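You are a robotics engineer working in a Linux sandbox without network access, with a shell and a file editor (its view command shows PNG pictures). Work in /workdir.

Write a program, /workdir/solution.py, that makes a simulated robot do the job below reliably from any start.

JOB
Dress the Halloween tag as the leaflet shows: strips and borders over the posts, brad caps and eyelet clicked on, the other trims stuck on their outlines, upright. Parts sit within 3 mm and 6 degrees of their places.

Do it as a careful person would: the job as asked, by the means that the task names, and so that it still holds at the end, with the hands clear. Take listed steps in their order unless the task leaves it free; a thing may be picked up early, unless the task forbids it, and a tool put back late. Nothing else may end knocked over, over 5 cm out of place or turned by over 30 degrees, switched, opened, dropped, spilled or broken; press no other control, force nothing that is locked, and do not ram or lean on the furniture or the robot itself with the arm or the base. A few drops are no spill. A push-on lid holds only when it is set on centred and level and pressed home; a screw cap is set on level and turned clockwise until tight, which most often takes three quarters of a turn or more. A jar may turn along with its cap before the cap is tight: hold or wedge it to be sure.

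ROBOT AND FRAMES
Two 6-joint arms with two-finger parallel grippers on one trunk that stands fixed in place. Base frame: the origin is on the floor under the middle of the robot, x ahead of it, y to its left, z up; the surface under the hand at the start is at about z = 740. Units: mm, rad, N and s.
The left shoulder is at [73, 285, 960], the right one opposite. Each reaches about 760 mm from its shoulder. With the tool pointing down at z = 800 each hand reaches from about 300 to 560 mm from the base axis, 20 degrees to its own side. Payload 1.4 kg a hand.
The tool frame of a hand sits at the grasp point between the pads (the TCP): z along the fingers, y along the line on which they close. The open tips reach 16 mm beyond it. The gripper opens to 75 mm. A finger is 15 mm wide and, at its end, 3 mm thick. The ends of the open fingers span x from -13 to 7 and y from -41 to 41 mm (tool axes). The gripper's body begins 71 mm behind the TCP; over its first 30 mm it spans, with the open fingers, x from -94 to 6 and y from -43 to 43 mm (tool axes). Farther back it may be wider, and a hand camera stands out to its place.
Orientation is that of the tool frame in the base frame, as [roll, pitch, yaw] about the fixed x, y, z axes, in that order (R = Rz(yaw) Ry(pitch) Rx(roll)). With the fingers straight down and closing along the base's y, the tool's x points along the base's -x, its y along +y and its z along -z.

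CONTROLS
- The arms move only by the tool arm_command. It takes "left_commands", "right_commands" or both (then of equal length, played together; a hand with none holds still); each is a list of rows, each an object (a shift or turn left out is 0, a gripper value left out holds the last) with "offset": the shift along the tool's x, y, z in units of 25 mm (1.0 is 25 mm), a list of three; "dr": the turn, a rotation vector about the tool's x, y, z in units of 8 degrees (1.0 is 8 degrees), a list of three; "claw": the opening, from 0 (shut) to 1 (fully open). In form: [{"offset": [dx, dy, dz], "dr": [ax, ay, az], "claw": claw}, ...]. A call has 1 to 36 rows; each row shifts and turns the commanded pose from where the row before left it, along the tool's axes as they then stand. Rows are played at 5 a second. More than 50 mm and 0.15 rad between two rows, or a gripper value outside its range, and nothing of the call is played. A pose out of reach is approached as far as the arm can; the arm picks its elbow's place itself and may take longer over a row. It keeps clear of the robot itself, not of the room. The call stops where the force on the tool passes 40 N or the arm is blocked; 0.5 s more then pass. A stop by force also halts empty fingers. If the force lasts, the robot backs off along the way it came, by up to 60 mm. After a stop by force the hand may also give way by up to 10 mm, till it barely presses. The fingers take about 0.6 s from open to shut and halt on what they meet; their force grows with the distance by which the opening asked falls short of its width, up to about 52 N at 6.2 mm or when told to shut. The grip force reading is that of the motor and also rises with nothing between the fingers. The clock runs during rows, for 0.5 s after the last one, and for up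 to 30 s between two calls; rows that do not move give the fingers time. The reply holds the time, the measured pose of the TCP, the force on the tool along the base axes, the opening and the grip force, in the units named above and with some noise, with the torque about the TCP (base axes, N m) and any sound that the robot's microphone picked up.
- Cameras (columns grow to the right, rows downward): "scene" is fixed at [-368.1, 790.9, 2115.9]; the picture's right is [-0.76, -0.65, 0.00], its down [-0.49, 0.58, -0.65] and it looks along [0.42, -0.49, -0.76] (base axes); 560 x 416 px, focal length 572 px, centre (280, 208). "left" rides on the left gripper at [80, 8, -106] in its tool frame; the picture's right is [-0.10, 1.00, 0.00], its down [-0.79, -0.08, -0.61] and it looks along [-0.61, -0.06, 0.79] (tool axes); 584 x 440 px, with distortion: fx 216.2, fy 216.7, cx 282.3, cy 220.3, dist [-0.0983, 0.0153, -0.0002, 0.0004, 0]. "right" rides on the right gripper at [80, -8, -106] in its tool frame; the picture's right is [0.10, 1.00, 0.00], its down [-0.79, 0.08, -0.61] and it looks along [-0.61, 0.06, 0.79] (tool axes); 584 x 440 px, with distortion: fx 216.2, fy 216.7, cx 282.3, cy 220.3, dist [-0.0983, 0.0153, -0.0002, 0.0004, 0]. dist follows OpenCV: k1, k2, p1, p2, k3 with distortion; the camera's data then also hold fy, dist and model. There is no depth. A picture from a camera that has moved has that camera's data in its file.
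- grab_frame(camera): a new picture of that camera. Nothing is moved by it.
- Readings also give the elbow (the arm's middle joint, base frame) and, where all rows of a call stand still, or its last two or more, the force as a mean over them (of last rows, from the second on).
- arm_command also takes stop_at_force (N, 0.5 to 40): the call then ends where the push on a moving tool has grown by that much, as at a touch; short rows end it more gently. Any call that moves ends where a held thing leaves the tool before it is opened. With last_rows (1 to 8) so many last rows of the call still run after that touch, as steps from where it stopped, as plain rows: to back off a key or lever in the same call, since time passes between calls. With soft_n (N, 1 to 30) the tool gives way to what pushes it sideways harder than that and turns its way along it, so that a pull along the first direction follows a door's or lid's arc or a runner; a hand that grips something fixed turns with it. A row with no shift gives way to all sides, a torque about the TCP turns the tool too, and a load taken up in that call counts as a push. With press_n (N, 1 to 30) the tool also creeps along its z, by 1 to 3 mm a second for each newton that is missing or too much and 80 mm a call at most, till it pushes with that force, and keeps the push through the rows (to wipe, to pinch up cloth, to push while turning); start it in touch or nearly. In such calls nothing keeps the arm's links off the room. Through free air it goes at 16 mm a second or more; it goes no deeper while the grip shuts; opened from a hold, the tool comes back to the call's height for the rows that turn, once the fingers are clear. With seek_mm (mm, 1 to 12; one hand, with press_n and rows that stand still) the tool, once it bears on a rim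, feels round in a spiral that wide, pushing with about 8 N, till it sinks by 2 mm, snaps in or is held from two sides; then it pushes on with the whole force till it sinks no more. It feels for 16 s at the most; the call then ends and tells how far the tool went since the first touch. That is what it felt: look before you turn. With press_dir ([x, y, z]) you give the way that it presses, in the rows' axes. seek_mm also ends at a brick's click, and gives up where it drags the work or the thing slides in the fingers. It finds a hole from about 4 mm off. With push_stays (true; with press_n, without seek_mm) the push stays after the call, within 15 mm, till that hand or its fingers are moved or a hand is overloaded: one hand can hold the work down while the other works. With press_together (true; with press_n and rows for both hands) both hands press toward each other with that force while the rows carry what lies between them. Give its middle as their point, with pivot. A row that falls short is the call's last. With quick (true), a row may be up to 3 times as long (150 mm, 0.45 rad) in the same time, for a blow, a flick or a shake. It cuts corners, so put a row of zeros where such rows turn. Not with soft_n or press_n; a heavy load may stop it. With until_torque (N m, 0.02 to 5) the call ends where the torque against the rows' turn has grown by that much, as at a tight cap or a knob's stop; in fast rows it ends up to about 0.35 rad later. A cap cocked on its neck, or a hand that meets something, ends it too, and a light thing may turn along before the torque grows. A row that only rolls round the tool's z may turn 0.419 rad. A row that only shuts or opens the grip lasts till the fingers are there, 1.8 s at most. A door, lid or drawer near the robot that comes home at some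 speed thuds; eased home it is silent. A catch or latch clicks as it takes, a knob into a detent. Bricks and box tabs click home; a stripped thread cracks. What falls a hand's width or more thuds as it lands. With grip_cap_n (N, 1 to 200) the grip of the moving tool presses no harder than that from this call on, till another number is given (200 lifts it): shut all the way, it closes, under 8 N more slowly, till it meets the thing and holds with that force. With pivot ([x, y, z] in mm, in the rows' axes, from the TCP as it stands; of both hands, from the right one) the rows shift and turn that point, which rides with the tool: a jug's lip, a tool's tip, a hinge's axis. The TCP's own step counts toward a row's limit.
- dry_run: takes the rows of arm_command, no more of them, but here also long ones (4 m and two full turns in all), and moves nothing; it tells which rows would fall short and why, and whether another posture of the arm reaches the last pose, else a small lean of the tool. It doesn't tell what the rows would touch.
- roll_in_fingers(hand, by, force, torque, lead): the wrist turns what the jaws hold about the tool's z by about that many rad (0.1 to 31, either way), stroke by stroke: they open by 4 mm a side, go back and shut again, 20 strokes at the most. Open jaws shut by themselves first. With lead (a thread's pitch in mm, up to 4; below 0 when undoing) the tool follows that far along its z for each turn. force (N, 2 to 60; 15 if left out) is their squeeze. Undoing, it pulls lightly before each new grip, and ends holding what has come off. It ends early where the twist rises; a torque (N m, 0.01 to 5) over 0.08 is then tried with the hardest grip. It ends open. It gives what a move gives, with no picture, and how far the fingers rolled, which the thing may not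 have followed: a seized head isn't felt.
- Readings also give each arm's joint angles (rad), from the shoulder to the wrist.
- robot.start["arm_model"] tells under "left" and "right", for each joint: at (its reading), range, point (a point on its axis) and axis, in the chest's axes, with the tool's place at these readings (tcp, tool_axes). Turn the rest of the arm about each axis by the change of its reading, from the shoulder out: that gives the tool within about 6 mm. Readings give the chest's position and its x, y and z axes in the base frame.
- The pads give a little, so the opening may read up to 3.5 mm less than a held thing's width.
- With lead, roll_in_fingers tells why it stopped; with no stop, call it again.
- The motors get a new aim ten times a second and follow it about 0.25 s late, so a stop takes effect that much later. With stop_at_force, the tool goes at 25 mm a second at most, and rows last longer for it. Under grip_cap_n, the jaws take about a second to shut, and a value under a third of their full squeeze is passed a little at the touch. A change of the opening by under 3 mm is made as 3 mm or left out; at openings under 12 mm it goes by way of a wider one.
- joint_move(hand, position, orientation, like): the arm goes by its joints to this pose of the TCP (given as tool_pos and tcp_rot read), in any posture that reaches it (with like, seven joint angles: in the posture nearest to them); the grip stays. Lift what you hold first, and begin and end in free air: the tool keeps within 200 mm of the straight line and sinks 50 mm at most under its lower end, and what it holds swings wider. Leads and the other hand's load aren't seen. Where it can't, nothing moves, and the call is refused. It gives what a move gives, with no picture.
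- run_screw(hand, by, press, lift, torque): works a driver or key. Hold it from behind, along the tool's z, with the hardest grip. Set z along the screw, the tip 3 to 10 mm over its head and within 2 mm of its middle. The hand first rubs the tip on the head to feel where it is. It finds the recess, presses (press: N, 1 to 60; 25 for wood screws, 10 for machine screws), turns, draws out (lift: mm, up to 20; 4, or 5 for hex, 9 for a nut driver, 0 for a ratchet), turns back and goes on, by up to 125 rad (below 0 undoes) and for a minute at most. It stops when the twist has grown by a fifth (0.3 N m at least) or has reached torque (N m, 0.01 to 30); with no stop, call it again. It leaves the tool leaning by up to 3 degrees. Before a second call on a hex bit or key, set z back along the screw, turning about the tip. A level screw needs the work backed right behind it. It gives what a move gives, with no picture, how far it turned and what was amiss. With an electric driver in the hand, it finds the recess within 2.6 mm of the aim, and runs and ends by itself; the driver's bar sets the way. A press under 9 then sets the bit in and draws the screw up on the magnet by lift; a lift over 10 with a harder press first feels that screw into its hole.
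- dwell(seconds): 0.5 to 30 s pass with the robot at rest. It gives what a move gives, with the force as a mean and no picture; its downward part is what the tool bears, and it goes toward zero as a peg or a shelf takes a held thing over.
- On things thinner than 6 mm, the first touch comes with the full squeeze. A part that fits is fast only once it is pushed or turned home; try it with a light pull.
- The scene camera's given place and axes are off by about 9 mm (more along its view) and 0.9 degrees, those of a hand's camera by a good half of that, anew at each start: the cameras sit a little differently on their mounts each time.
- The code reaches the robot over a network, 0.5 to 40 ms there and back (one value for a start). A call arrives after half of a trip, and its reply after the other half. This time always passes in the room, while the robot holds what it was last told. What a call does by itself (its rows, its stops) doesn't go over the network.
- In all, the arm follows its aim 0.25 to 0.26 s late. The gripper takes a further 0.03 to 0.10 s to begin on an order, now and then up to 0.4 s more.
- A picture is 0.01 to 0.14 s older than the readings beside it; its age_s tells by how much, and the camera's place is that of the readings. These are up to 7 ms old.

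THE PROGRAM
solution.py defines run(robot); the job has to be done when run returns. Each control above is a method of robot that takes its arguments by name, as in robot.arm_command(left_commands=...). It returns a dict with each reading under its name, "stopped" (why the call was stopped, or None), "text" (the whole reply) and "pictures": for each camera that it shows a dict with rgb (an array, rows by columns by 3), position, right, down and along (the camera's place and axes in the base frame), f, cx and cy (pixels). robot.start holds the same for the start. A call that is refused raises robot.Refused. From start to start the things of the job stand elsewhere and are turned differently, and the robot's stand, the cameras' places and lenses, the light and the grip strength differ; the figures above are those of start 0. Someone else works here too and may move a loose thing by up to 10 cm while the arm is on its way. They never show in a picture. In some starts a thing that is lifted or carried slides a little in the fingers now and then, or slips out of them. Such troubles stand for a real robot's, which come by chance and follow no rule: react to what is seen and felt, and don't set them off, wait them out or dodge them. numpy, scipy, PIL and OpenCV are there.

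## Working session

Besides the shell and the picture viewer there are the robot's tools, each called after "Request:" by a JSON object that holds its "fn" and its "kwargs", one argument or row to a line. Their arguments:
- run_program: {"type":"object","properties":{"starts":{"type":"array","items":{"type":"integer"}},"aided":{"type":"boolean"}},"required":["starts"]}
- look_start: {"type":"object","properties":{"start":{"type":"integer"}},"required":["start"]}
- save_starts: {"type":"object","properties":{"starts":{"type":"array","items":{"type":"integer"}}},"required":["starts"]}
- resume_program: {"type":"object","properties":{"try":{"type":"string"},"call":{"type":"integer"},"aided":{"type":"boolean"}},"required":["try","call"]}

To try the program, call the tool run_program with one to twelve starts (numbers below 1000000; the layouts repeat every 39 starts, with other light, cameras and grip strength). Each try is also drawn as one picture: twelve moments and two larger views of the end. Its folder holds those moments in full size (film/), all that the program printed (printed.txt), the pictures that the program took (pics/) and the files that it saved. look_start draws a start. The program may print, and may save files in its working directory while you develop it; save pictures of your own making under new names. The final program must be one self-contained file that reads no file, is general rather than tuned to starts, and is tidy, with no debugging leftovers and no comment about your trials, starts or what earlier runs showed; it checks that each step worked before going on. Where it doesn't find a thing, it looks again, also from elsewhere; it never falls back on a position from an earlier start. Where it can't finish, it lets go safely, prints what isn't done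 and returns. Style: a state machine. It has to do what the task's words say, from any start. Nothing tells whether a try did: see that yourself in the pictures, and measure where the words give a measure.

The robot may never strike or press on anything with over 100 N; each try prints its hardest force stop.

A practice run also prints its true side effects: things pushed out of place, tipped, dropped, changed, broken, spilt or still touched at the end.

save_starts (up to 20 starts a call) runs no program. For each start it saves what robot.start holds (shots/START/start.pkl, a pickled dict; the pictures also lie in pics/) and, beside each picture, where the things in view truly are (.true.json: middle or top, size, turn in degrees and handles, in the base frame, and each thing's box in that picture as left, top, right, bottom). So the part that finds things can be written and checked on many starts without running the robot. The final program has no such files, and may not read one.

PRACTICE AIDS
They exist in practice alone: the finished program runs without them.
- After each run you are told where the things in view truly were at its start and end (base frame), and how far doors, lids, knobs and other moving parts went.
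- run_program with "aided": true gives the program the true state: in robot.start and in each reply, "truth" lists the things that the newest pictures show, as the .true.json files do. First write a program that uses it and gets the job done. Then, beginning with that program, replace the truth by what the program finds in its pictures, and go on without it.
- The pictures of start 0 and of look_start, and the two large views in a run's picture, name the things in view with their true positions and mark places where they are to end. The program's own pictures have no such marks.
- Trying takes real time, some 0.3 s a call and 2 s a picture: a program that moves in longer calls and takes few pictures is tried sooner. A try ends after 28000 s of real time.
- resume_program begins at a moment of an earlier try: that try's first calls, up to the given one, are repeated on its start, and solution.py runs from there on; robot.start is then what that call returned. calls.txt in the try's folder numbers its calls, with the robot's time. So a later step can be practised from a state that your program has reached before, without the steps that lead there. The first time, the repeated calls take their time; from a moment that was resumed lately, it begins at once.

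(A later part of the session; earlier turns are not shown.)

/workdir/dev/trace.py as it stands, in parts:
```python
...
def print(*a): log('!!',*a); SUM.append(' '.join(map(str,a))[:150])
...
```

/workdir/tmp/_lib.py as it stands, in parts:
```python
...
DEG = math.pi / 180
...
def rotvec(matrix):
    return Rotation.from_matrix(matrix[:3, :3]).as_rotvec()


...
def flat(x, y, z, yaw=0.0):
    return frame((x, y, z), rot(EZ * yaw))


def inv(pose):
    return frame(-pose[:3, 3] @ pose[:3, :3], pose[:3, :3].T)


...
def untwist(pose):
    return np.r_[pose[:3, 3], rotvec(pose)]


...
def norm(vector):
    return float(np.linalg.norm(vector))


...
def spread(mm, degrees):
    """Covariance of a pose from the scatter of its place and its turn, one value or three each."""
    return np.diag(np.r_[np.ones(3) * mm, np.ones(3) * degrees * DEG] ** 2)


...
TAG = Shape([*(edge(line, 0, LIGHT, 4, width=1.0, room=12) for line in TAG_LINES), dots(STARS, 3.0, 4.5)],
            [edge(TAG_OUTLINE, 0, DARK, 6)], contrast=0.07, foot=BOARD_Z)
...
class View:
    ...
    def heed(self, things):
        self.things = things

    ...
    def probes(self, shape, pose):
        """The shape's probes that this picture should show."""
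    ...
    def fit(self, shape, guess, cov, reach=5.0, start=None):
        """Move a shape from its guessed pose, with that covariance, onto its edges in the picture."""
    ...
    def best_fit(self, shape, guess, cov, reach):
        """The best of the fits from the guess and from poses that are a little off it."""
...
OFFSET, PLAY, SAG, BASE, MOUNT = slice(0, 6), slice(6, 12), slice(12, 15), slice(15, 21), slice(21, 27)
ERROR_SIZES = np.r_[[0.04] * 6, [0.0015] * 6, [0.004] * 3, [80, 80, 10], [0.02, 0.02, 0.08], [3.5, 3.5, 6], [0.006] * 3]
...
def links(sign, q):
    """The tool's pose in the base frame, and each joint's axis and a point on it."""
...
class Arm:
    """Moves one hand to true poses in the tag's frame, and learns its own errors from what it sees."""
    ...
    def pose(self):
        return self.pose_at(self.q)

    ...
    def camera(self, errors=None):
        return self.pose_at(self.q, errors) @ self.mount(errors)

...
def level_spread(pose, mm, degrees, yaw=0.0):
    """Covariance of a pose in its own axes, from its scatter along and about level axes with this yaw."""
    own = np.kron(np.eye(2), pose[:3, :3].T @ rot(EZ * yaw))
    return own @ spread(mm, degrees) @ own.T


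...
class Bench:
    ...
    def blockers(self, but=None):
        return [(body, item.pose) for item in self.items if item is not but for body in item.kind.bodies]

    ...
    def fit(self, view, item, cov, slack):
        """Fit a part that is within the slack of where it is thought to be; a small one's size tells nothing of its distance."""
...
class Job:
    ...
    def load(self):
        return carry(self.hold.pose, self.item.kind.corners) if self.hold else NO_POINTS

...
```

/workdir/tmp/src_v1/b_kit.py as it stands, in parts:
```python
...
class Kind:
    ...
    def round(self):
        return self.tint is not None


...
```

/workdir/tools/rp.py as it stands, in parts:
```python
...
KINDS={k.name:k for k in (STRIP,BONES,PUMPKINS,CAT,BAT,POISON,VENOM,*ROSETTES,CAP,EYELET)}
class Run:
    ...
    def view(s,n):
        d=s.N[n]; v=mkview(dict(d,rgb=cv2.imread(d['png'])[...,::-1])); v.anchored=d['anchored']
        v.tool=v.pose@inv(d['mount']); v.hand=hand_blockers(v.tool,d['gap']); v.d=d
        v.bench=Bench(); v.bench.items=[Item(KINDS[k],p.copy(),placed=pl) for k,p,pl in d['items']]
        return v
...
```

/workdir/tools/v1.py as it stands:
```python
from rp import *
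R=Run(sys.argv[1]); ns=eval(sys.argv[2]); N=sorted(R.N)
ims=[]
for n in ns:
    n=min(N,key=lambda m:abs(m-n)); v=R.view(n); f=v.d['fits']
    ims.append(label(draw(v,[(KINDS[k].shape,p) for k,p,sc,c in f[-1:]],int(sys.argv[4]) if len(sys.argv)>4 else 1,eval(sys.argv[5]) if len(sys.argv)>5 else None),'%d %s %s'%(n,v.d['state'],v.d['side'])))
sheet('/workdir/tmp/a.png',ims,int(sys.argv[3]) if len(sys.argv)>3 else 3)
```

```bash
cd /workdir/tools; grep "look #.* r tag" ../runs/041_start454/trace.txt | head -14; cat > v5.py <<'E'
from rp import *
from scipy.optimize import least_squares
import re
np.set_printoptions(precision=3,suppress=True,linewidth=220)
R=Run(sys.argv[1]); side=sys.argv[2]; obs=[]
SC={int(m.group(1)):(float(m.group(2)),int(m.group(3))) for m in re.finditer(r'look #(\d+) . tag=([\d.]+)/(\d+)',open(R.dir+'/trace.txt').read())}
for d in R.V:
    if d['side']!=side or d['state'] not in('wake','approach','search','carry','check') or not d['learn']: continue
    v=R.view(d['n']); v.heed(v.bench.blockers()); p0=v.pose.copy()
    if len(v.probes(TAG,np.eye(4)))<150: continue
    st=[np.eye(4)] if d['anchored'] else [flat(x,y,z) for x in range(-8,25,5) for y in (-3,3) for z in (-4,2)]
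    f=max((v.fit(TAG,np.eye(4),spread(30,4),5,s) for s in st),key=lambda f:f.count)
    if f.score>.7: obs.append((d['n'],d['q'],inv(f.pose)@p0,f.score))
d=[v for v in R.V if v['side']==side][-1]
pickle.dump((obs,d['from_base'],d['given_mount']),open('/workdir/tmp/obs.pkl','wb'))
a=Arm.__new__(Arm); a.sign=-1 if side=='left' else 1; a.from_base=d['from_base']; a.given_mount=d['given_mount']
def res(e,g):
    r=[]
    for n,q,P,k in obs:
        a.q=q+g*(q-1); r.append(untwist(inv(a.camera(e))@P)*(1,1,1,200,200,200))
    return np.array(r)
S=ERROR_SIZES.copy(); S[PLAY]=1e-6
for name,scale,gs in(('prior',1,1e-6),('wide',10,1e-6),('gain',10,.2)):
    S2=S.copy(); S2[OFFSET]*=scale; S2[SAG]*=scale
    x=least_squares(lambda x:np.r_[res(x[:27]*S2,x[27:]*gs).ravel(),x],np.zeros(33)).x; e=x[:27]*S2; g=x[27:]*gs
    r=res(e,g); print(name,'off',e[OFFSET],'sag',e[SAG],'base',e[BASE],'mount',e[MOUNT],'gain',g,'rms',np.sqrt((r**2).mean(0)))
for (n,q,P,k),x in list(zip(obs,r))[:int(sys.argv[3])]: print(n,round(k,2),q.round(2),x.round(1))
E
python v5.py 041_start454 right 22
```

```text
   look #25 r tag=0.88/251 d[-12.1 -10.   -1.3] tool [ -90.8 -165.5  137.4] 13/-10/0
   look #28 r tag=0.76/254 d[ 4.6  2.9 -1.2] tool [ -96.2 -167.1   79.6] 85/5/0
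   look #31 r tag=0.90/607 d[ 1.5 -4.2 -0.9] tool [  3.3 -34.7  56.2] 60/20/0
   look #34 r tag=0.90/593 d[-1.8 -0.1 -1.1] tool [-22.9 -30.7  54.3] 1/14/0
   look #37 r tag=0.92/196 d[ 1.2 -0.5  1. ] tool [-76.7 -92.7  57.6] 35/-10/-15
   look #40 r tag=None tool [-106.1 -299.2   49.7] 63/-10/0
   look #43 r tag=0.89/561 d[-0.5  0.1 -0.3] tool [  -0.8 -107.6   42.5] 0/16/0
   look #50 r tag=0.88/513 d[-0.3 -0.2 -0.5] tool [   1.  -104.7   19.8] 0/16/0
   look #55 r tag=0.89/564 d[-0.8 -0.3 -1.3] tool [  -1.5 -106.5   37.2] 0/15/0
   look #58 r tag=0.86/429 d[0.2 0.5 1.1] tool [-14.4 -50.1  40.1] 0/16/0
   look #63 r tag=0.86/433 d[-0.9  0.3 -0.4] tool [-13.7 -49.9  27.7] 0/16/0
   look #73 r tag=0.85/413 d[-0.1  0.8  0.5] tool [-12.2 -50.5  18.4] 0/16/0
   look #77 r tag=0.89/485 d[-0.8  0.1 -1.1] tool [-13.5 -50.2  38.3] 0/16/0
   look #267 r tag=None tool [  86.6 -122.5   38.5] 15/22/0
prior off [-0.     0.107 -0.111  0.183  0.01  -0.06 ] sag [-0.    -0.009  0.009] base [-4.657 -5.629 -1.156  0.008 -0.004 -0.001] mount [-1.775  3.893 -1.296  0.006  0.003  0.001] gain [-0.  0. -0.  0. -0. -0.] rms [2.086 2.536 2.116 1.406 0.639 0.901]
wide off [ 0.001  0.068  0.023  0.203  0.011 -0.059] sag [ 0.003 -0.039  0.04 ] base [-3.736 -5.766 -8.428  0.008 -0.004  0.   ] mount [-2.148  3.057 -1.631  0.004  0.002  0.003] gain [-0.  0. -0.  0. -0. -0.] rms [2.108 2.435 1.911 1.361 0.677 1.059]
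gain off [-0.033  0.131  0.076  0.135  0.02  -0.068] sag [-0.    -0.047  0.152] base [-5.658 -3.585 12.609  0.004  0.005 -0.001] mount [-3.026  2.421 -2.861  0.001  0.     0.002] gain [-0.049  0.034  0.035  0.107 -0.02  -0.005] rms [1.025 2.118 1.616 1.231 0.784 0.913]
25 0.88 [0.3  0.87 0.96 1.4  1.55 0.13] [ 1.1  1.9  2.9 -2.8 -1.5  1.4]
28 0.76 [ 0.38  0.56  1.66  0.8   1.49 -1.04] [ 2.1 -3.9 -0.3 -1.  -0.1 -1.3]
31 0.9 [ 0.48  1.    0.98  0.77  1.38 -0.48] [-1.6 -0.9  1.1  0.7  1.7 -1. ]
34 0.9 [0.53 1.   0.99 0.84 1.69 0.57] [ 0.1 -1.7  1.2  1.2  1.  -0.8]
37 0.91 [0.57 1.11 0.84 1.26 1.83 0.07] [-2.3  5.7 -2.1 -0.4 -0.8 -1.2]
43 0.89 [0.37 0.92 1.2  0.67 1.66 0.43] [-0.9  0.8 -1.9  0.7 -0.1  0. ]
58 0.88 [0.49 0.97 1.1  0.72 1.69 0.54] [-0.8  0.4 -1.3  1.1  0.8 -0.7]
77 0.89 [0.49 0.97 1.1  0.72 1.69 0.54] [-0.1 -1.3 -0.9  1.4  1.1 -0.9]
270 0.81 [0.41 0.95 1.17 0.41 1.9  0.6 ] [ 0.2  3.6  1.8 -3.   0.7  2. ]
274 0.71 [0.32 1.27 0.54 0.92 1.77 0.62] [-0.2 -3.5 -2.5  0.2 -0.3  0.4]
278 0.87 [0.3  1.05 0.92 0.72 1.56 0.05] [ 0.9  2.5  2.2 -2.2 -0.4  0. ]
281 0.79 [0.29 1.24 0.63 0.8  1.58 0.1 ] [ 0.5  1.   0.4 -0.1 -0.2  0. ]
300 0.74 [ 0.25  1.26  0.65  0.73  1.33 -0.4 ] [ 0.3  0.7 -0.2  0.7  0.  -0.1]
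347 0.75 [0.29 1.25 0.58 0.83 1.58 0.1 ] [-0.6 -1.2 -0.9 -0.3 -1.2  0.6]
367 0.75 [ 0.26  1.24  0.67  0.72  1.32 -0.41] [ 0.6  0.9 -0.   0.7 -0.2  0.1]
374 0.75 [0.28 1.28 0.57 0.84 1.58 0.09] [-0.7 -1.8 -1.   0.3 -1.   0.7]
393 0.77 [ 0.26  1.24  0.63  0.73  1.33 -0.41] [ 0.4 -0.2 -0.4  0.3 -0.3 -0.1]
409 0.87 [ 0.41  1.12  0.82  0.61  1.51 -0.04] [ 0.9 -1.   2.1  1.3  1.4 -0.3]
433 0.76 [0.28 1.28 0.6  0.87 1.58 0.09] [ 0.9 -1.9 -2.7  0.4 -0.1  0.3]
446 0.78 [ 0.25  1.26  0.6   0.75  1.33 -0.41] [ 1.3 -0.1 -0.2  0.3  0.5 -0.6]
449 0.83 [0.4  1.05 0.98 0.49 1.91 0.6 ] [ 0.8  2.   3.6 -1.9  0.7  2.4]
452 0.9 [0.42 0.97 1.15 0.41 1.91 0.6 ] [-1.6 -2.2 -1.2  1.3 -0.2 -0.8]
```

```bash
cd /workdir/tools; python - <<'E'
s=open('v5.py').read()
s=s.replace("obs.append((d['n'],d['q'],inv(f.pose)@p0,f.score))","obs.append((d['n'],d['q'],inv(f.pose)@p0,np.linalg.cholesky(np.linalg.inv(f.cov+spread(.5,.05))).T))")
s=s.replace("r.append(untwist(inv(a.camera(e))@P)*(1,1,1,200,200,200))","r.append(k@untwist(a.camera(e)@inv(P)))")
s=s.replace("print(n,round(k,2),","print(n,")
open('v5.py','w').write(s)
E
python v5.py 041_start454 right 22; python v5.py 041_start454 left 0;  python v5.py 037_start3 right 0
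```

```text
prior off [ 0.     0.201 -0.063  0.134  0.014 -0.058] sag [ 0.    -0.021  0.016] base [-8.77  -6.638 22.573  0.019 -0.044  0.002] mount [-3.407  4.356 -2.132  0.013  0.007  0.005] gain [-0.  0. -0.  0. -0.  0.] rms [6.27  2.939 3.74  2.52  3.627 1.128]
wide off [ 0.001  0.12   0.107  0.165  0.013 -0.059] sag [ 0.005 -0.058  0.058] base [-7.819 -5.118  7.834  0.016 -0.04   0.   ] mount [-3.694  2.341 -1.786  0.011  0.007  0.007] gain [-0.  0. -0.  0. -0.  0.] rms [5.758 3.017 3.973 2.437 3.825 1.101]
gain off [-0.01   0.399 -0.116  0.024  0.009 -0.052] sag [-0.013 -0.011  0.266] base [ -7.573 -11.349  63.361   0.002  -0.01   -0.   ] mount [-3.642 -0.88   0.612  0.006 -0.005 -0.002] gain [-0.033  0.138  0.116  0.256 -0.017 -0.001] rms [3.636 2.019 3.787 1.289 3.245 1.937]
25 [0.3  0.87 0.96 1.4  1.55 0.13] [-2.4  0.1  4.2 -1.4  1.5  2.9]
28 [ 0.38  0.56  1.66  0.8   1.49 -1.04] [ 2.4  1.   0.5 -2.4  3.  -0.2]
31 [ 0.48  1.    0.98  0.77  1.38 -0.48] [-1.   4.7  4.  -1.   0.5 -2.6]
34 [0.53 1.   0.99 0.84 1.69 0.57] [ 0.4  1.1  5.9 -0.6 -0.9 -3.5]
37 [0.57 1.11 0.84 1.26 1.83 0.07] [-4.9 -3.9 -8.  -1.8 -3.4 -0.6]
43 [0.37 0.92 1.2  0.67 1.66 0.43] [ 2.6  0.8 -2.2 -0.1 -2.8  0.5]
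58 [0.49 0.97 1.1  0.72 1.69 0.54] [ 1.2  1.6 -1.5  0.6 -2.3 -2.4]
77 [0.49 0.97 1.1  0.72 1.69 0.54] [ 3.4  0.2  2.1  0.  -3.4 -4.2]
270 [0.41 0.95 1.17 0.41 1.9  0.6 ] [-7.3 -1.3 -9.2  0.1  6.8  0.7]
274 [0.32 1.27 0.54 0.92 1.77 0.62] [ 7.4 -1.3  4.3  0.1  2.4  0.6]
278 [0.3  1.05 0.92 0.72 1.56 0.05] [-5.4 -4.  -2.7 -1.3  7.7  1. ]
281 [0.29 1.24 0.63 0.8  1.58 0.1 ] [-1.6 -2.3 -1.3  0.1  1.7  0.8]
300 [ 0.25  1.26  0.65  0.73  1.33 -0.4 ] [ 0.1 -0.6 -1.8  1.2 -1.9  0.7]
347 [0.29 1.25 0.58 0.83 1.58 0.1 ] [-0.6  2.3  0.9 -0.4  1.7  3.4]
367 [ 0.26  1.24  0.67  0.72  1.32 -0.41] [-0.  -1.2 -1.8  1.2 -2.4  1.3]
374 [0.28 1.28 0.57 0.84 1.58 0.09] [-0.3  1.6  0.4 -0.6 -1.   2.9]
393 [ 0.26  1.24  0.63  0.73  1.33 -0.41] [0.9 0.7 0.8 0.7 0.4 1.4]
409 [ 0.41  1.12  0.82  0.61  1.51 -0.04] [ 1.4 -0.1  5.1  0.2 -1.7 -1.6]
433 [0.28 1.28 0.6  0.87 1.58 0.09] [ 5.2 -2.2 -2.3 -0.5 -1.8  0.6]
446 [ 0.25  1.26  0.6   0.75  1.33 -0.41] [ 3.3 -0.4  1.   0.7  1.9 -0.4]
449 [0.4  1.05 0.98 0.49 1.91 0.6 ] [-7.8 -1.2 -4.  -3.2  4.8  0.8]
452 [0.42 0.97 1.15 0.41 1.91 0.6 ] [ 5.4  3.6  6.7  3.3 -7.3  1.6]
prior off [ 0.     0.017 -0.02   0.05   0.006 -0.009] sag [0.001 0.001 0.007] base [-65.647  45.107  -5.196   0.004  -0.025  -0.001] mount [ 0.227  1.36  -2.616  0.006 -0.003 -0.002] gain [-0. -0.  0. -0. -0.  0.] rms [1.023 2.077 1.286 0.822 1.055 1.435]
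wide off [ 0.     0.002  0.011  0.055  0.006 -0.009] sag [ 0.002 -0.006  0.016] base [-65.744  44.955  -7.828   0.004  -0.026  -0.   ] mount [ 0.135  1.197 -2.546  0.005 -0.003 -0.002] gain [-0.  0.  0. -0. -0.  0.] rms [1.015 2.067 1.261 0.804 1.018 1.431]
gain off [-0.001  0.071 -0.051  0.059  0.013 -0.005] sag [-0.003  0.004  0.013] base [-66.218  46.222  -3.25    0.002  -0.028   0.   ] mount [ 0.159 -0.063 -0.928 -0.    -0.001 -0.001] gain [-0.005  0.02   0.006  0.001 -0.016  0.003] rms [0.935 1.923 1.215 0.671 0.813 1.277]
prior off [-0.     0.011  0.003 -0.027  0.015  0.129] sag [0.    0.003 0.009] base [-5.342 -1.16   6.169 -0.009  0.003 -0.001] mount [ 0.652  2.813 11.864 -0.001 -0.004  0.   ] gain [-0.  0.  0. -0.  0.  0.] rms [1.717 1.301 1.246 0.51  1.082 1.335]
wide off [-0.001  0.02   0.001 -0.033  0.015  0.132] sag [-0.     0.003  0.013] base [-5.862 -1.435  9.692 -0.008  0.001 -0.   ] mount [ 0.292  1.632 12.932 -0.001 -0.003 -0.002] gain [-0. -0.  0. -0.  0.  0.] rms [1.649 1.256 1.19  0.644 1.052 1.321]
gain off [-0.001  0.055 -0.068 -0.033  0.014  0.133] sag [-0.003  0.016  0.003] base [-6.697 -2.929 12.827 -0.008  0.004 -0.   ] mount [-0.04   1.675 13.475  0.001 -0.004 -0.003] gain [-0.003  0.017  0.014  0.002  0.004  0.   ] rms [1.789 1.098 1.078 0.478 0.813 1.207]
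```

```bash
cd /workdir/tools; grep "look #.* r tag" ../runs/041_start454/trace.txt | sed -n 14,70p | awk '{print $2,$4,$5,$6,$7,$8,$9,$10,$11,$12,$13,$14}' | paste - - | column -t -s$'\t'; python - <<'E'
from rp import *
np.set_printoptions(precision=3,suppress=True,linewidth=220)
obs,fb,gm=pickle.load(open('/workdir/tmp/obs.pkl','rb'))
for n,q,P,k in obs:
    if n in(270,449,452,278,281,274,409):
        G=fb@links(1,q)[0]@gm; print(n,q,'read',G[:3,3].round(1),'true-read',(P-G)[:3,3].round(1),(rotvec(P@inv(G))/DEG).round(1))
E
```

```text
bash: column: command not found
```

```bash
cd /workdir/tools; grep "look #.* r tag" ../runs/041_start454/trace.txt | sed -n 14,60p | sed 's/ *look //; s/tool.*\]//' | paste - - ; cat > v6.py <<'E'
from rp import *
np.set_printoptions(precision=3,suppress=True,linewidth=220)
obs,fb,gm=pickle.load(open('/workdir/tmp/obs.pkl','rb'))
for n,q,P,k in obs:
        G=fb@links(1,q)[0]@gm; print(n,q,'read',G[:3,3].round(1),'true-read',(P-G)[:3,3].round(1),(rotvec(P@inv(G))/DEG).round(1))
E
python v5.py 041_start454 right 0 >/dev/null; python v6.py
```

```text
#267 r tag=None  15/22/0	#270 r tag=None  -12/35/0
#274 r tag=None  -15/22/0	#278 r tag=0.81/310 d[1.4 1.9 2.7]  19/21/0
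#281 r tag=None  15/22/0	#284 r tag=None  15/20/0
#287 r tag=0.86/106 d[-0.1 -1.9 -2.3]  15/43/0	#293 r tag=0.86/77 d[ 0.4 -0.4  0.7]  15/44/0
#300 r tag=None  45/27/1	#344 r tag=None  0/21/0
#347 r tag=None  15/22/0	#350 r tag=0.87/115 d[-1.7 -1.2 -1.9]  15/38/0
#357 r tag=0.88/96 d[-1.1  1.2 -0.2]  15/40/0	#367 r tag=None  45/27/1
#370 r tag=None  0/22/0	#374 r tag=None  15/20/0
#378 r tag=0.74/96 d[-1.7 -0.2 -3.3]  15/37/0	#383 r tag=0.78/93 d[-0.5  0.3 -0.1]  15/38/0
#393 r tag=None  45/28/0	#396 r tag=0.61/103 d[ 0.8 -0.2  1.4]  45/22/0
#401 r tag=0.64/61 d[-0.2  0.5 -0.6]  45/27/0	#406 r tag=0.68/172 d[-1.4  0.7 -0.5]  45/28/0
#409 r tag=0.85/333 d[-2.2  0.3 -0.9]  30/28/0	#411 r tag=0.88/323 d[-0.1  0.1  0.7]  30/27/0
#421 r tag=0.85/306 d[-0.6 -1.  -1.2]  30/28/0	#429 r tag=None  0/29/0
#433 r tag=None  15/16/0	#436 r tag=0.88/99 d[-0.5 -0.8 -0.5]  15/39/0
#440 r tag=0.88/84 d[ 0.2 -0.   0.5]  15/39/0	#446 r tag=None  45/28/0
#449 r tag=None  -12/36/1	#452 r tag=0.90/230 d[-0.  -0.7 -0.8]  -12/35/0
#455 r tag=None  15/23/0	#459 r tag=None  1/19/1
#462 r tag=None  15/26/0	#465 r tag=0.92/116 d[0.2 0.1 0.4]  15/39/0
#469 r tag=0.91/90 d[ 0.3 -0.3  0.2]  15/39/0	#476 r tag=None  45/21/1
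#480 r tag=None  1/19/1	#484 r tag=None  14/19/0
#487 r tag=None  0/21/0	#490 r tag=None  15/21/0
#493 r tag=0.92/118 d[ 0.  -0.2 -0.4]  15/39/0	#501 r tag=0.90/84 d[0.3 0.1 0.7]  15/39/0
#507 r tag=None  45/22/0	#510 r tag=None  0/22/0
#514 r tag=None  14/15/-1	
25 [0.298 0.87  0.958 1.403 1.552 0.13 ] read [-151.  -177.6  249.5] true-read [  5.5 -11.1  12.7] [-1.9  6.6  3.1]
28 [ 0.384  0.563  1.655  0.799  1.487 -1.044] read [-100.2 -250.   181.5] true-read [ 9.  -6.6  3.3] [-3.   6.3  3.2]
31 [ 0.484  1.005  0.976  0.767  1.382 -0.478] read [ -46.6 -121.7  133.3] true-read [  2.9 -15.6   2.4] [-4.7  5.5  2.9]
34 [0.527 0.996 0.986 0.838 1.685 0.572] read [-122.7  -22.3  140.2] true-read [ -5.3 -19.8   2.8] [-4.8  6.6  3.2]
37 [0.571 1.111 0.835 1.258 1.827 0.067] read [-146.4  -95.8  165.4] true-read [  7.  -13.3  14.1] [-4.1  6.9  2.8]
43 [0.371 0.915 1.199 0.673 1.66  0.427] read [-101.3 -101.2  123.6] true-read [ -6.4 -16.8   5.8] [-3.8  7.   3.1]
58 [0.489 0.97  1.1   0.724 1.687 0.541] read [-115.9  -41.6  122.2] true-read [ -5.9 -19.4   4.4] [-4.6  6.7  3.2]
77 [0.486 0.972 1.1   0.717 1.689 0.54 ] read [-114.3  -42.2  121.2] true-read [ -6.8 -18.8   2.7] [-4.6  6.8  3.3]
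270 [0.408 0.947 1.174 0.406 1.903 0.596] read [-48.1 -60.1 101. ] true-read [ -7.6 -16.7   1. ] [-4.3  6.2  2.7]
274 [0.323 1.265 0.536 0.923 1.769 0.618] read [-23.5 -81.  115.7] true-read [-27.6 -18.9  -1.8] [-3.8  7.8  3.1]
278 [0.302 1.045 0.922 0.723 1.56  0.046] read [ -43.4 -154.8  127.3] true-read [ -5.1 -13.5   5.2] [-3.5  6.1  3. ]
281 [0.289 1.237 0.633 0.803 1.578 0.096] read [ -17.1 -147.4  105.5] true-read [-15.2 -16.8   2.2] [-3.7  6.9  3.1]
300 [ 0.255  1.255  0.651  0.732  1.325 -0.404] read [  22.8 -198.5   87.2] true-read [-12.4 -14.2  -1.3] [-3.7  6.2  2.8]
347 [0.292 1.254 0.584 0.832 1.58  0.098] read [ -15.3 -145.7  109.3] true-read [-18.2 -19.1   1.2] [-3.7  7.   2.7]
367 [ 0.257  1.243  0.671  0.718  1.325 -0.407] read [  22.7 -197.7   88.3] true-read [-11.9 -13.7  -1.2] [-3.7  6.2  2.7]
374 [0.284 1.284 0.571 0.839 1.579 0.092] read [ -15.9 -150.1   98.6] true-read [-19.  -19.2   0.3] [-3.6  7.1  2.8]
393 [ 0.26   1.244  0.632  0.734  1.331 -0.407] read [  26.9 -195.6   97.2] true-read [-13.2 -14.8  -1.6] [-3.7  6.1  2.7]
409 [ 0.406  1.122  0.818  0.613  1.513 -0.035] read [ -22.9 -103.6  111.1] true-read [ -7.2 -17.5  -0.4] [-4.8  6.3  2.8]
433 [0.282 1.282 0.602 0.873 1.579 0.093] read [ -26.4 -154.4   95.4] true-read [-19.6 -17.6   1.6] [-3.4  7.2  3.2]
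446 [ 0.254  1.263  0.598  0.752  1.325 -0.41 ] read [  29.  -197.9   96.3] true-read [-14.8 -14.1  -1.9] [-3.8  6.2  3. ]
449 [0.403 1.045 0.977 0.486 1.905 0.598] read [-24.9 -52.8 104. ] true-read [ -9.5 -17.7  -1.3] [-4.2  6.5  2.6]
452 [0.418 0.969 1.147 0.413 1.905 0.6  ] read [-47.1 -54.6  97.3] true-read [-12.9 -18.6  -3.9] [-5.   7.5  2.6]
462 [0.28  1.255 0.631 0.704 1.579 0.09 ] read [   0.2 -147.8   94. ] true-read [-16.7 -18.1  -0.6] [-3.9  7.   2.8]
476 [ 0.269  1.239  0.633  0.849  1.382 -0.415] read [   7.  -200.8  104.4] true-read [-10.9 -13.4   0.9] [-3.6  6.3  3.1]
490 [0.283 1.262 0.587 0.826 1.577 0.092] read [ -14.2 -150.1  104.5] true-read [-17.5 -18.9   1.3] [-3.7  7.1  2.9]
```

```bash
cd /workdir; cat src/e_room.py; grep -v "steer\|SLOW" runs/041_start433/trace.txt | grep "APPROACH\|!!\|confirm" | cut -c1-170 | sed -n 5,60p
```

```text
# ---------------------------------------------------------------- keeping clear

def blocks(half_x, half_y, top, *centres):
    return [prism(box(-half_x, half_x, -half_y, half_y) + centre, BOARD_Z, top) for centre in pairs(*centres)]


# What is built onto the board: the tag with its posts and its nest, and the stands that the parts come on.
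POST_BODIES = [prism(ring(2.5, 8, post), 0, POST_HEIGHT) for post in POSTS]
FIXTURES = [prism(BOARD, TABLE_Z, BOARD_Z), prism(TAG_OUTLINE, BOARD_Z, 0), *POST_BODIES,
            *blocks(11, 3, 0, 65, 63, 65, -63, -82, 63, -82, -63), *blocks(3, 10, 0, 123, 24, 123, -24, -123, 24, -123, -24),
            *blocks(5, 5, STAND_Z, 60, 105, 60, -105, -60, 105, -60, -105), *blocks(6, 6, STAND_Z, 35, 200, 35, 260),
            *blocks(10.5, 6, STAND_Z, 100, 200, 100, 260), *blocks(21, 32, STAND_Z, -40, 230),
            *blocks(3, 11, STAND_Z, -124, 230), *blocks(9, 12, STAND_Z, 95, -190, 95, -270),
            *blocks(9, 9, STAND_Z, 20, -170, 20, -230, 20, -290), *blocks(10, 10, STAND_Z, -60, -230)]
LEAFLET_FOOT, LEAFLET_LEAN, LEAFLET_TOP, LEAFLET_HALF_WIDTH = 164, 25 * DEG, 262, 215
LEAFLET = pairs(0, -13, 128, 262, 200, -13).repeat(2, 0)
LEAFLET = np.c_[LEAFLET[:, 0] + LEAFLET_FOOT, [LEAFLET_HALF_WIDTH, -LEAFLET_HALF_WIDTH] * 3, LEAFLET[:, 1]]
FLOOR = at_height(box(-600, TABLE_FRONT, -700, 700), TABLE_Z)
CLOTH = prism(pairs(150, -470, 170, -420, 210, -397, 258, -352, 330, -400, 330, -560, 165, -550), TABLE_Z, 40)
WALL = prism(box(-520, 360, -700, -610), TABLE_Z, 1000)
SHELF_CORNER = (146, 0, 890)        # the upper front edge of the robot's own shoulder plate, in the base frame
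BODY_ROOM = 4.0


def skin(rings, pitch):
    """Points round a body that is given as rectangles: z, x range, y range."""
    return np.concatenate([edge(box(*cut[1:]), cut[0], LIGHT, pitch)[:, :3] for cut in rings] +
                          [at_height(box(*cut[1:]), cut[0]) for cut in rings])


def finger_rings(*levels):
    return [[np.interp(-z, -FINGER_CUTS[:, 0], column) for column in FINGER_CUTS.T] for z in levels]


FINGER_SKIN = np.r_[skin(finger_rings(TIP, 12, 9, 6, 3, 0), 3.5), skin(finger_rings(-4, -8, -13, -18, -24, -32), 7)]
BODY_SKIN = np.r_[skin([(-43, -92, 8, -36, 36), (-64, -94, 11, -45, 45), (-125, -94, 11, -45, 45), (-190, -94, 11, -45, 45)], 18),
                  skin([(z, 66, 102, -24, 24) for z in (-97, -138)], 10)]


@functools.lru_cache(256)
def finger_points(gap):
    return np.r_[FINGER_SKIN + EY * gap / 2, (FINGER_SKIN + EY * gap / 2) * (1, -1, 1)]


class Relief:
    """The heights of all that a hand must keep off, as maps with cells of 1 mm."""

    CORNER, CELLS = np.array([-520, -700]), (880, 1400)

    def __init__(self, bodies, base=None):
        heights = np.full(self.CELLS, TABLE_Z, np.float32)
        self.highest = max(corners[:, 2].max() for corners in bodies)
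        for corners in sorted([*bodies, CLOTH, WALL], key=lambda corners: corners[:, 2].max()):
            outline = np.round((corners[:, :2] - self.CORNER)[:, ::-1] * 8).astype(np.int32)
            cv2.fillConvexPoly(heights, cv2.convexHull(outline), float(corners[:, 2].max()), shift=3)
        x, y = (np.arange(count) + low for count, low in zip(self.CELLS, self.CORNER))
        slope = np.minimum((x[x > LEAFLET_FOOT] - LEAFLET_FOOT) / math.tan(LEAFLET_LEAN) + TABLE_Z + 10, LEAFLET_TOP)
        heights[np.ix_(x > LEAFLET_FOOT, abs(y) < LEAFLET_HALF_WIDTH)] = slope[:, None]
        if base is not None:
            shelf = carry(base, SHELF_CORNER)
            heights[x < shelf[0]] = np.maximum(heights[x < shelf[0]], shelf[2])
        self.maps = {0: heights}

    def height(self, points, margin=0):
        """The ground under points, taking in what stands up to the margin aside."""
        if margin not in self.maps:
            self.maps[margin] = cv2.dilate(self.maps[0], cv2.getStructuringElement(cv2.MORPH_ELLIPSE, (2 * margin + 1,) * 2))
        cells = np.clip(np.round(np.asarray(points)[..., :2] - self.CORNER).astype(int), 0, np.array(self.CELLS) - 1)
        return self.maps[margin][cells[..., 0], cells[..., 1]]

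    def over(self, points, margin=0):
        return (points[..., 2] - self.height(points, margin)).min(-1)

    def room(self, tool, gap, margin=1):
        """How far the hand could sink from this pose before it touches."""
        return min(self.over(carry(tool, finger_points(round(gap))), margin), self.over(carry(tool, BODY_SKIN), 5) - BODY_ROOM)


def raised(tool, points, level):
    """The tool lifted until none of these points that ride with it is under the level."""
    return shifted(tool, EZ * max(0.0, level - carry(tool, points)[:, 2].min()))


def reachable(arm, pose, step, most, margin=0.0):
    """The poses in reach, of those that lie step by step from this one toward the arm's handiest spot."""
    toward = unit((carry(arm.base(), (350, -220 * arm.sign, 0)) - pose[:3, 3]) * (1, 1, 0))
    poses = (shifted(pose, toward * by) for by in range(0, most, step))
    return (pose for pose in poses if arm.joints_for(pose, margin) is not None)


def route(arm, relief, start, goal, gap, load=NO_POINTS):
    """Joint angles that lead from one pose over everything to another, or None."""
    points = np.r_[finger_points(round(gap))[::3], BODY_SKIN, load]
    level = relief.highest + 12

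    def leg(a, b):
        ends = arm.joints_for(a), arm.joints_for(b)
        if ends[0] is None or ends[1] is None:
            return None
        count = int(max(norm(b[:3, 3] - a[:3, 3]) / 28, abs(ends[1] - ends[0]).max() / 0.085, norm(rotvec(inv(a) @ b)) / 0.085)) + 2
        goals = []
        for time in np.arange(1, count + 1) / count:
            share = time - math.sin(2 * math.pi * time) / (4 * math.pi)
            swung = arm.pose_at(ends[0] + (ends[1] - ends[0]) * share)
            straight = frame(a[:3, 3] + (b[:3, 3] - a[:3, 3]) * share, swung[:3, :3])
            for pose in (raised(straight, points, level), raised(swung, points, level)):
                q = arm.joints_for(pose)
                if q is not None and relief.over(carry(pose, points), 5) > 3:
                    break
            else:
                return None
            goals.append(q)
        return goals

    up, down = (next(reachable(arm, raised(end, points, level), 5, 60), None) for end in (start, goal))
    if up is None or down is None:
        return None
    hubs = [arm.base() @ frame((x, -arm.sign * y, z), tool_turn(arm.sign * yaw * DEG, 10 * DEG))
            for x, y, z, yaw in ((360, 230, 850, 15), (330, 300, 940, 0), (340, 100, 900, 35))]
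    for stops in ([], *([hub] for hub in hubs), *([shifted(up, EZ * 70), hub, shifted(down, EZ * 70)] for hub in hubs)):
        stops = [up, *stops, down]
        legs = [leg(a, b) for a, b in zip(stops, stops[1:])]
        if None not in legs:
            rise = [arm.joints_for(blend(start, up, share)) for share in (0.1, 0.25, 0.5, 0.8, 1, 1)]
            fall = [arm.joints_for(blend(down, goal, share)) for share in (0.4, 0.75, 1)]
            goals = rise * int(up[2, 3] > start[2, 3] + 4) + sum(legs, []) + fall * int(down[2, 3] > goal[2, 3] + 1)
            return [q for q in goals if q is not None]
    return None
[98 t127 r249 c21] APPROACH bone border left at [ 33.6 253.6  14.7] -90/44/7 gap 34 cost 11.6 to POSTS [76.  0.  3.]
     confirm True bone border [ 35.1 231.7   3.1] lean 0 yaw 0 TRUE-est [-0.1 -1.7 -0.6] yaw -90 tilt 0
!! Setback in carry: the bone border sits badly in the fingers
[122 t198 r389 c59] APPROACH bone border left at [ 33.6 253.6  16.3] -90/44/7 gap 34 cost 11.8 to POSTS [76.  0.  3.]
     confirm True bone border [ 36.9 233.1   4.3] lean 1 yaw -1 TRUE-est [-0.9 -1.1 -1.8] yaw -91 tilt 0
!! Setback in seat: the bone border does not go over its posts
[263 t386 r919 c104] APPROACH bone border left at [ 33.5 255.8  15.9] 90/-26/-7 gap 34 cost 12.3 to POSTS [76.  0.  3.]
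     confirm True bone border [ 34.2 222.7   2.8] lean 0 yaw 0 TRUE-est [-1.2  1.3 -0.3] yaw -90 tilt 0
[302 t472 r1062 c121] APPROACH pumpkin border left at [ 96.3 280.   13.2] 90/0/-13 gap 26 cost 14.4 to NONE [ 35. 230.   3.]
     confirm True pumpkin border [101.2 229.8   3. ] lean 0 yaw -0 TRUE-est [-0.2  0.2 -0.5] yaw -90 tilt 0
[323 t506 r1124 c122] APPROACH pumpkin border left at [ 34.1 238.8  16.9] -90/8/4 gap 43 cost 4.7 to POSTS [-100.    0.    3.]
     confirm True pumpkin border [ 36.  231.8   3. ] lean 0 yaw 0 TRUE-est [-0.  -0.8 -0.5] yaw -90 tilt 0
[362 t557 r1234 c124] APPROACH brad cap left at [ -92.8 -176.5   13.5] -60/39/0 gap 30 cost 6.0 to CLICK [76. 50.  6.]
     confirm False brad cap [ -90.7 -180.2   -5. ] lean 0 yaw -47 TRUE-est [-0.3  0.2  0. ] yaw 131 tilt 0
!! The brad cap is not where it was.
[370 t574 r1250 c125] APPROACH brad cap left at [ -92.5 -176.8   13.5] -60/39/0 gap 30 cost 6.3 to CLICK [76. 50.  6.]
     confirm False brad cap [ -90.3 -180.5   -5. ] lean 0 yaw -166 TRUE-est [-0.7  0.5  0. ] yaw 131 tilt 0
!! The brad cap is not where it was.
[380 t597 r1282 c126] APPROACH brad cap left at [ -92.6 -177.6   13.5] -60/39/0 gap 30 cost 6.3 to CLICK [76. 50.  6.]
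     confirm False brad cap [ -90.5 -181.3   -5. ] lean 0 yaw 170 TRUE-est [-0.5  1.3  0. ] yaw 131 tilt 0
!! The brad cap is not where it was.
[390 t621 r1308 c127] APPROACH brad cap left at [ -92.5 -177.2   13.5] -60/39/0 gap 30 cost 6.3 to CLICK [76. 50.  6.]
     confirm False brad cap [ -90.3 -180.9   -5. ] lean 0 yaw -81 TRUE-est [-0.7  0.9  0. ] yaw 131 tilt 0
!! The brad cap is not where it was.
[400 t646 r1341 c128] APPROACH brad cap left at [ -92.6 -177.8   13.5] -45/39/0 gap 30 cost 6.3 to CLICK [76. 50.  6.]
     confirm False brad cap [ -89.6 -180.8   -5. ] lean 0 yaw 168 TRUE-est [-1.4  0.8  0. ] yaw 131 tilt 0
!! The brad cap is not where it was.
[410 t671 r1374 c128] APPROACH brad cap left at [ -92.4 -176.9   13.5] -60/39/0 gap 30 cost 6.3 to CLICK [76. 50.  6.]
     confirm False brad cap [ -90.3 -180.6   -5. ] lean 0 yaw 109 TRUE-est [-0.7  0.6  0. ] yaw 131 tilt 0
!! The brad cap is not where it was.
[420 t693 r1403 c129] APPROACH brad cap left at [ -92.3 -177.3   13.5] -60/39/0 gap 30 cost 6.3 to CLICK [76. 50.  6.]
     confirm False brad cap [ -90.2 -181.    -5. ] lean 0 yaw -130 TRUE-est [-0.8  1.   0. ] yaw 131 tilt 0
!! The brad cap is not where it was.
[430 t716 r1431 c130] APPROACH brad cap left at [ -92.5 -177.4   13.5] -60/39/0 gap 30 cost 6.3 to CLICK [76. 50.  6.]
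     confirm True brad cap [ -91.3 -180.2   -5. ] lean 0 yaw -66 TRUE-est [0.3 0.2 0. ] yaw 131 tilt 0
```

```bash
cd /workdir; grep -v "SLOW" runs/041_start438/trace.txt | awk '/APPROACH pumpkin/{f=1} f' | cut -c1-190 | sed -n 1,45p
```

```text
[213 t270 r532 c38] APPROACH pumpkin border left at [ 95.3 281.   14.2] 90/0/-16 gap 30 cost 17.7 to NONE [ 35. 230.   3.]
   look #216 l tag=None tool [ 94.3 280.5  42.2] 90/0/-17
     confirm True pumpkin border [102.5 232.8   2.8] lean 0 yaw 0 TRUE-est [-2.5 -2.8 -0.3] yaw -90 tilt 0
[216 t280 r544 c39] GRIP 
     steer 0: [1.5 3.1] -> [1.5 3.1]
     steer 3: [0.9 2.1] -> [0.3 0.3]
   look #222 l tag=None tool [ 96.8 284.8  13.7] 91/0/-16
     fit pumpkin border 0.82/0.77/133 moved [-1.9  0.9 -0.3] -> [100.5 233.7   2.5] lean 1.1 yaw -1.6
     steer 0: [1.2 0.1] -> [1.2 0.1]
   look #226 l tag=None tool [ 95.  285.1  35.2] 90/0/-16
     fit pumpkin border 0.85/0.83/126 moved [-0.7 -0.2 -0.5] -> [ 98.9 233.7  24.1] lean 1.4 yaw -0.5
     hold True [51.3 -0.6 12.1] anchors [ 99.3 283.7  23.4  98.4 183.7  24.9] gap 15.5 TRUE-est [-1.9 -2.8 -0.6] yaw -90 tilt 0
[226 t292 r570 c39] CARRY 
   look #229 l tag=None tool [ 28.7 282.9  35.9] 90/0/-15
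     fit pumpkin border 0.83/0.82/123 moved [ 0.  -0.  -0.1] -> [ 32.8 231.7  24. ] lean 0.3 yaw -0.1
     hold True [51.3 -0.6 12.2] anchors [ 32.9 281.7  23.8  32.7 181.7  24.2] gap 15.5 TRUE-est [ 0.2 -0.7  0.5] yaw -90 tilt 2
[229 t297 r581 c39] LAY goal [ 35.  230.    3.3] 90/1/-15 open 27
     steer 0: [1.1 1.2] -> [1.1 1.2]
[231 t300 r589 c39] RELEASE 
   look #235 l tag=None tool [ 28.8 283.5  36.5] 90/1/-15
[235 t304 r597 c39] CHOOSE 
[235 t304 r597 c39] APPROACH pumpkin border left at [ 33.6 239.1  14.6] -90/8/7 gap 43 cost 5.1 to POSTS [-100.    0.    3.]
   look #239 l tag=None tool [ 33.5 238.4  40.2] -90/8/7
     confirm True pumpkin border [ 32.2 231.8   2.8] lean 0 yaw 0 TRUE-est [ 0.8  0.2 -0.3] yaw -90 tilt 0
[239 t317 r614 c40] GRIP 
     steer 1: [2.5 1.2] -> [0.7 0.9]
     steer 4: [0.9 2.5] -> [0.3 1.4]
   look #247 l tag=None tool [ 29.8 240.   15.7] -90/8/7
     fit pumpkin border 0.92/0.91/158 moved [ 0.3  0.5 -0.1] -> [ 32.5 232.3   2.7] lean 0.6 yaw 0.2
     steer 4: [1.9 1.5] -> [1.1 0.8]
!! Setback in grip: the fingers have not closed on the pumpkin border
[252 t333 r642 c40] RECOVER 
[254 t336 r652 c40] CHOOSE 
[254 t336 r652 c40] APPROACH pumpkin border left at [ 30.7 242.5  15. ] -90/22/7 gap 43 cost 6.8 to POSTS [-100.    0.    3.]
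   look #257 l tag=0.65/80 d[-0.1 -1.2  0. ] tool [ 29.5 238.8  38.5] -90/22/7
     confirm False pumpkin border [ 32.2 231.8   2.8] lean 0 yaw 0 TRUE-est [-21.2  -0.8  -8.3] yaw -90 tilt 180
!! The pumpkin border is not where it was.
[257 t340 r660 c41] CHOOSE 
[257 t340 r660 c41] SEARCH 
   look #260 l tag=0.64/46 d[ 0.1 -0.4 -0.4] tool [ 20.9 278.3  48.3] -69/20/0
[260 t344 r666 c41] CHOOSE 
[260 t344 r666 c41] SEARCH 
   look #263 l tag=None tool [-18.1 270.3  49.2] -70/5/0
[263 t346 r671 c42] CHOOSE 
[263 t346 r671 c42] SEARCH 
```

```bash
cd /workdir; grep -v "SLOW" runs/041_start432/trace.txt | awk '/APPROACH pumpkin/{f=1} f' | cut -c1-190 | grep -B9 -A7 "not closed on the pump" | head -40; cd tools; cat > m8.py <<'E'
from rp import *
np.set_printoptions(precision=1,suppress=True,linewidth=220)
R=Run(sys.argv[1]); M=pickle.load(open(R.dir+'/moves.pkl','rb')); a,b=int(sys.argv[2]),int(sys.argv[3])
for m in M:
    if a<=m['n']<=b: sg=-1 if m['side']=='left' else 1; print(m['n']+1,m['state'],'gap0',m['gap'],'aim',links(sg,m['aims'][-1])[0][:3,3],'end',links(sg,m['q1'])[0][:3,3],'q3 %.2f'%m['q1'][2],'F',m['force'],m['stopped'])
E
python m8.py 041_start438 243 254; python v1.py 041_start438 "[239,247,257]" 3 1
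```

```text
[165 t220 r375 c16] APPROACH pumpkin border left at [ 35.  239.   17.2] -90/0/0 gap 43 cost 3.9 to POSTS [-100.    0.    3.]
   look #168 l tag=None tool [ 31.8 238.1  35.9] -90/0/0
     confirm True pumpkin border [ 31.6 231.1   2.9] lean 0 yaw 0 TRUE-est [ 1.4 -1.1 -0.4] yaw -90 tilt 0
[168 t225 r383 c17] GRIP 
     steer 0: [1.8 0.2] -> [1.8 0.2]
     steer 1: [0.8 1.4] -> [0.6 0.2]
   look #172 l tag=None tool [ 29.7 239.7  17.1] -90/0/0
     fit pumpkin border 0.88/0.85/152 moved [0.3 0.2 0. ] -> [ 31.9 231.3   2.9] lean 0.5 yaw 0.1
     steer 2: [2.3 0.2] -> [0.7 0.4]
!! Setback in grip: the fingers have not closed on the pumpkin border
[175 t236 r396 c17] RECOVER 
[177 t239 r399 c17] CHOOSE 
[177 t239 r399 c17] APPROACH pumpkin border left at [ 30.7 240.   15.8] 90/0/-4 gap 43 cost 5.5 to POSTS [-100.    0.    3.]
   look #181 l tag=None tool [ 29.3 241.   35.2] 90/0/-4
     confirm True pumpkin border [ 32.8 230.8   2.7] lean 0 yaw 0 TRUE-est [-0.8 -0.8 -0.2] yaw -90 tilt 0
[181 t251 r414 c18] GRIP 
     steer 0: [1.  0.5] -> [1.  0.5]
244 grip gap0 43.3 aim [570.3 225.  763.9] end [571.4 226.  768.2] q3 0.93 F [0.3, -1.0, 0.7] None
245 grip gap0 43.3 aim [570.3 225.4 764. ] end [571.4 226.  768.1] q3 0.93 F [-0.9, 0.4, 0.3] None
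246 grip gap0 43.3 aim [570.  225.4 763.7] end [571.4 226.  768.1] q3 0.93 F [0.0, -0.4, 0.2] None
248 grip gap0 43.3 aim [570.1 227.8 763.1] end [570.5 227.4 765.2] q3 0.95 F [0.9, -0.1, 0.9] None
249 grip gap0 43.3 aim [573.3 224.3 770.2] end [570.6 225.5 765.7] q3 0.94 F [0.5, 0.6, 0.3] None
250 grip gap0 43.3 aim [573.8 226.7 769.9] end [571.  226.8 765.8] q3 0.94 F [-1.7, -0.9, -0.5] None
251 grip gap0 43.3 aim [573.5 225.  770.1] end [570.9 227.1 766. ] q3 0.94 F [2.7, -1.1, -0.1] None
252 grip gap0 43.3 aim [573.5 225.  770.1] end [567.9 225.9 766.3] q3 0.94 F [-1.4, 0.4, 1.6] None
253 recover gap0 3.0 aim [573.5 225.  770.1] end [569.1 226.1 767.1] q3 0.94 F [-1.3, 0.9, -0.3] None
254 recover gap0 42.9 aim [572.9 224.7 794.8] end [569.3 225.6 783.6] q3 0.89 F [-2.3, 0.7, -0.3] None
```

View /workdir/tmp/a.png

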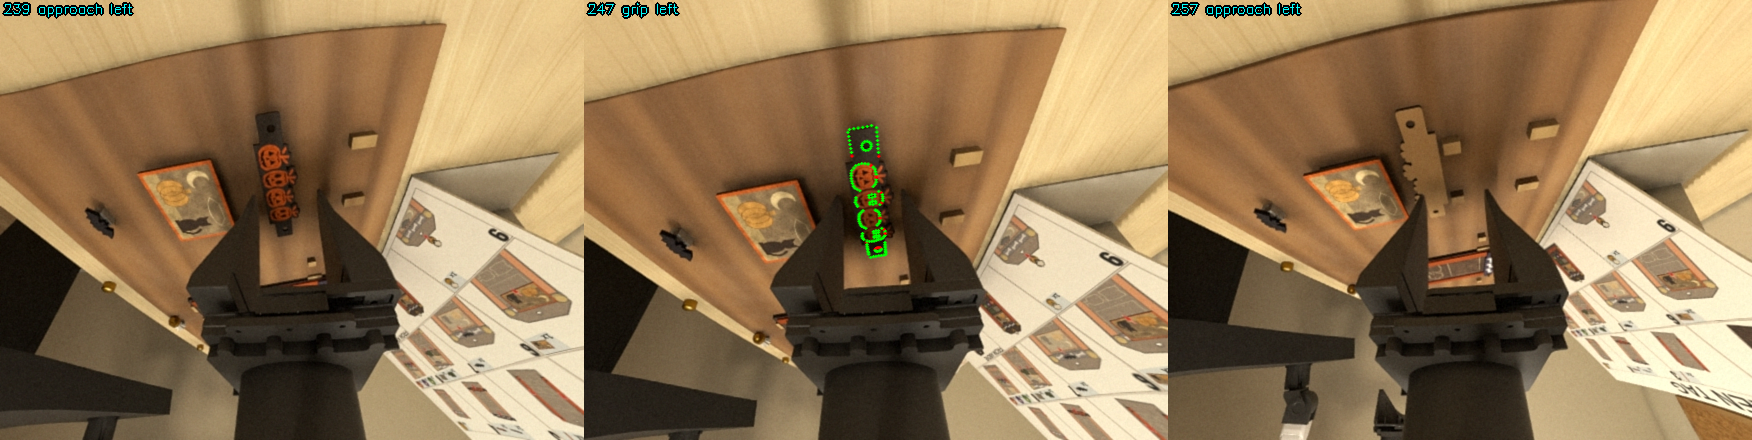

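```bash
cd /workdir/tools; cat > z1.py <<'E'
from rp import *
from collections import defaultdict
np.set_printoptions(precision=1,suppress=True,linewidth=220)
S=defaultdict(list)
for d in sorted(glob.glob('/workdir/runs/041*')+glob.glob('/workdir/runs/03[7]*')+glob.glob('/workdir/runs/040*')):
    name=d.split('/')[-1]
    try: R=Run(name)
    except Exception as e: continue
    for v in R.V:
        if v['state']=='grip' and not v['held'] and v['fits'] and not KINDS[v['fits'][0][0]].round and v['fits'][0][2]>.5:
            k,p,sc,c=v['fits'][0]; w=R.view(v['n']); it=min((i for i in w.bench.items if i.kind.name==k),key=lambda i:norm(i.pose[:3,3]-p[:3,3]))
            if abs(p[2,3]-3)>1.5: continue
            w.heed(w.bench.blockers(but=it)); f=w.best_fit(it.kind.shape,p,level_spread(p,(3,3,3),1.0),3)
            S[k,v['anchored']].append((f.pose[2,3]-3,math.sqrt(f.cov[2,2]),name[4:]+':%d'%v['n']))
for key in sorted(S):
    a=np.array([s[:2] for s in S[key]]); print(key,len(a),'z mean %.1f sd %.1f sig %.1f'%(a[:,0].mean(),a[:,0].std(),a[:,1].mean()),np.sort(a[:,0]) if len(a)<45 else '', [(s[2],round(float(s[0]),1)) for s in S[key] if abs(s[0]-a[:,0].mean())>2.2][:8])
E
time python z1.py
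```

```text
('bat', False) 5 z mean 0.7 sd 0.8 sig 1.3 [-0.1  0.1  0.3  0.9  2.1] []
('bat', True) 16 z mean 1.3 sd 0.7 sig 0.8 [0.  0.4 0.5 0.7 0.8 0.9 1.1 1.5 1.5 1.7 1.7 1.9 1.9 2.1 2.1 2.2] []
('bone border', False) 13 z mean 0.6 sd 0.6 sig 0.3 [-0.4 -0.2  0.1  0.2  0.2  0.3  0.6  0.7  0.9  1.2  1.4  1.4  1.7] []
('bone border', True) 16 z mean -1.2 sd 0.5 sig 0.4 [-2.2 -1.9 -1.6 -1.4 -1.4 -1.4 -1.3 -1.1 -1.  -1.  -1.  -0.9 -0.9 -0.7 -0.6 -0.5] []
('cat picture', False) 19 z mean 0.7 sd 0.7 sig 0.3 [-0.3 -0.1 -0.   0.1  0.1  0.2  0.3  0.3  0.4  0.5  0.6  0.6  0.6  1.1  1.2  1.3  1.6  1.9  2.2] []
('cat picture', True) 5 z mean -1.1 sd 0.2 sig 0.2 [-1.4 -1.1 -1.1 -0.9 -0.8] []
('poison label', False) 11 z mean -0.8 sd 0.4 sig 1.1 [-1.4 -1.4 -1.2 -1.1 -0.8 -0.8 -0.7 -0.6 -0.6 -0.6 -0.1] []
('poison label', True) 11 z mean -1.0 sd 0.4 sig 0.9 [-1.6 -1.5 -1.2 -1.1 -1.1 -1.  -1.  -0.7 -0.6 -0.4 -0.4] []
('pumpkin border', False) 22 z mean 0.0 sd 0.7 sig 0.3 [-1.4 -1.  -0.6 -0.6 -0.6 -0.4 -0.3 -0.3 -0.3 -0.2 -0.1 -0.1 -0.1 -0.   0.2  0.2  0.3  0.4  0.9  1.1  1.4  1.6] []
('pumpkin border', True) 2 z mean -0.4 sd 0.6 sig 0.3 [-1.   0.2] []
('strip', True) 39 z mean 0.6 sd 0.4 sig 0.4 [-0.3 -0.1  0.1  0.1  0.1  0.2  0.2  0.3  0.3  0.4  0.5  0.5  0.5  0.5  0.5  0.5  0.6  0.6  0.6  0.6  0.6  0.7  0.7  0.7  0.8  0.8  0.8  0.8  0.8  0.8  0.9  0.9  0.9  1.   1.1  1.2  1.2  1.4  1.7] []
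('venom label', False) 15 z mean -0.3 sd 0.9 sig 0.6 [-2.  -1.1 -0.9 -0.8 -0.8 -0.6 -0.5 -0.4 -0.4 -0.3 -0.   0.   0.2  0.6  2. ] [('start410:203', 2.0)]
('venom label', True) 2 z mean -0.5 sd 1.4 sig 0.6 [-1.9  0.8] []
real	0m19.014s
user	0m17.529s
sys	0m0.398s
```

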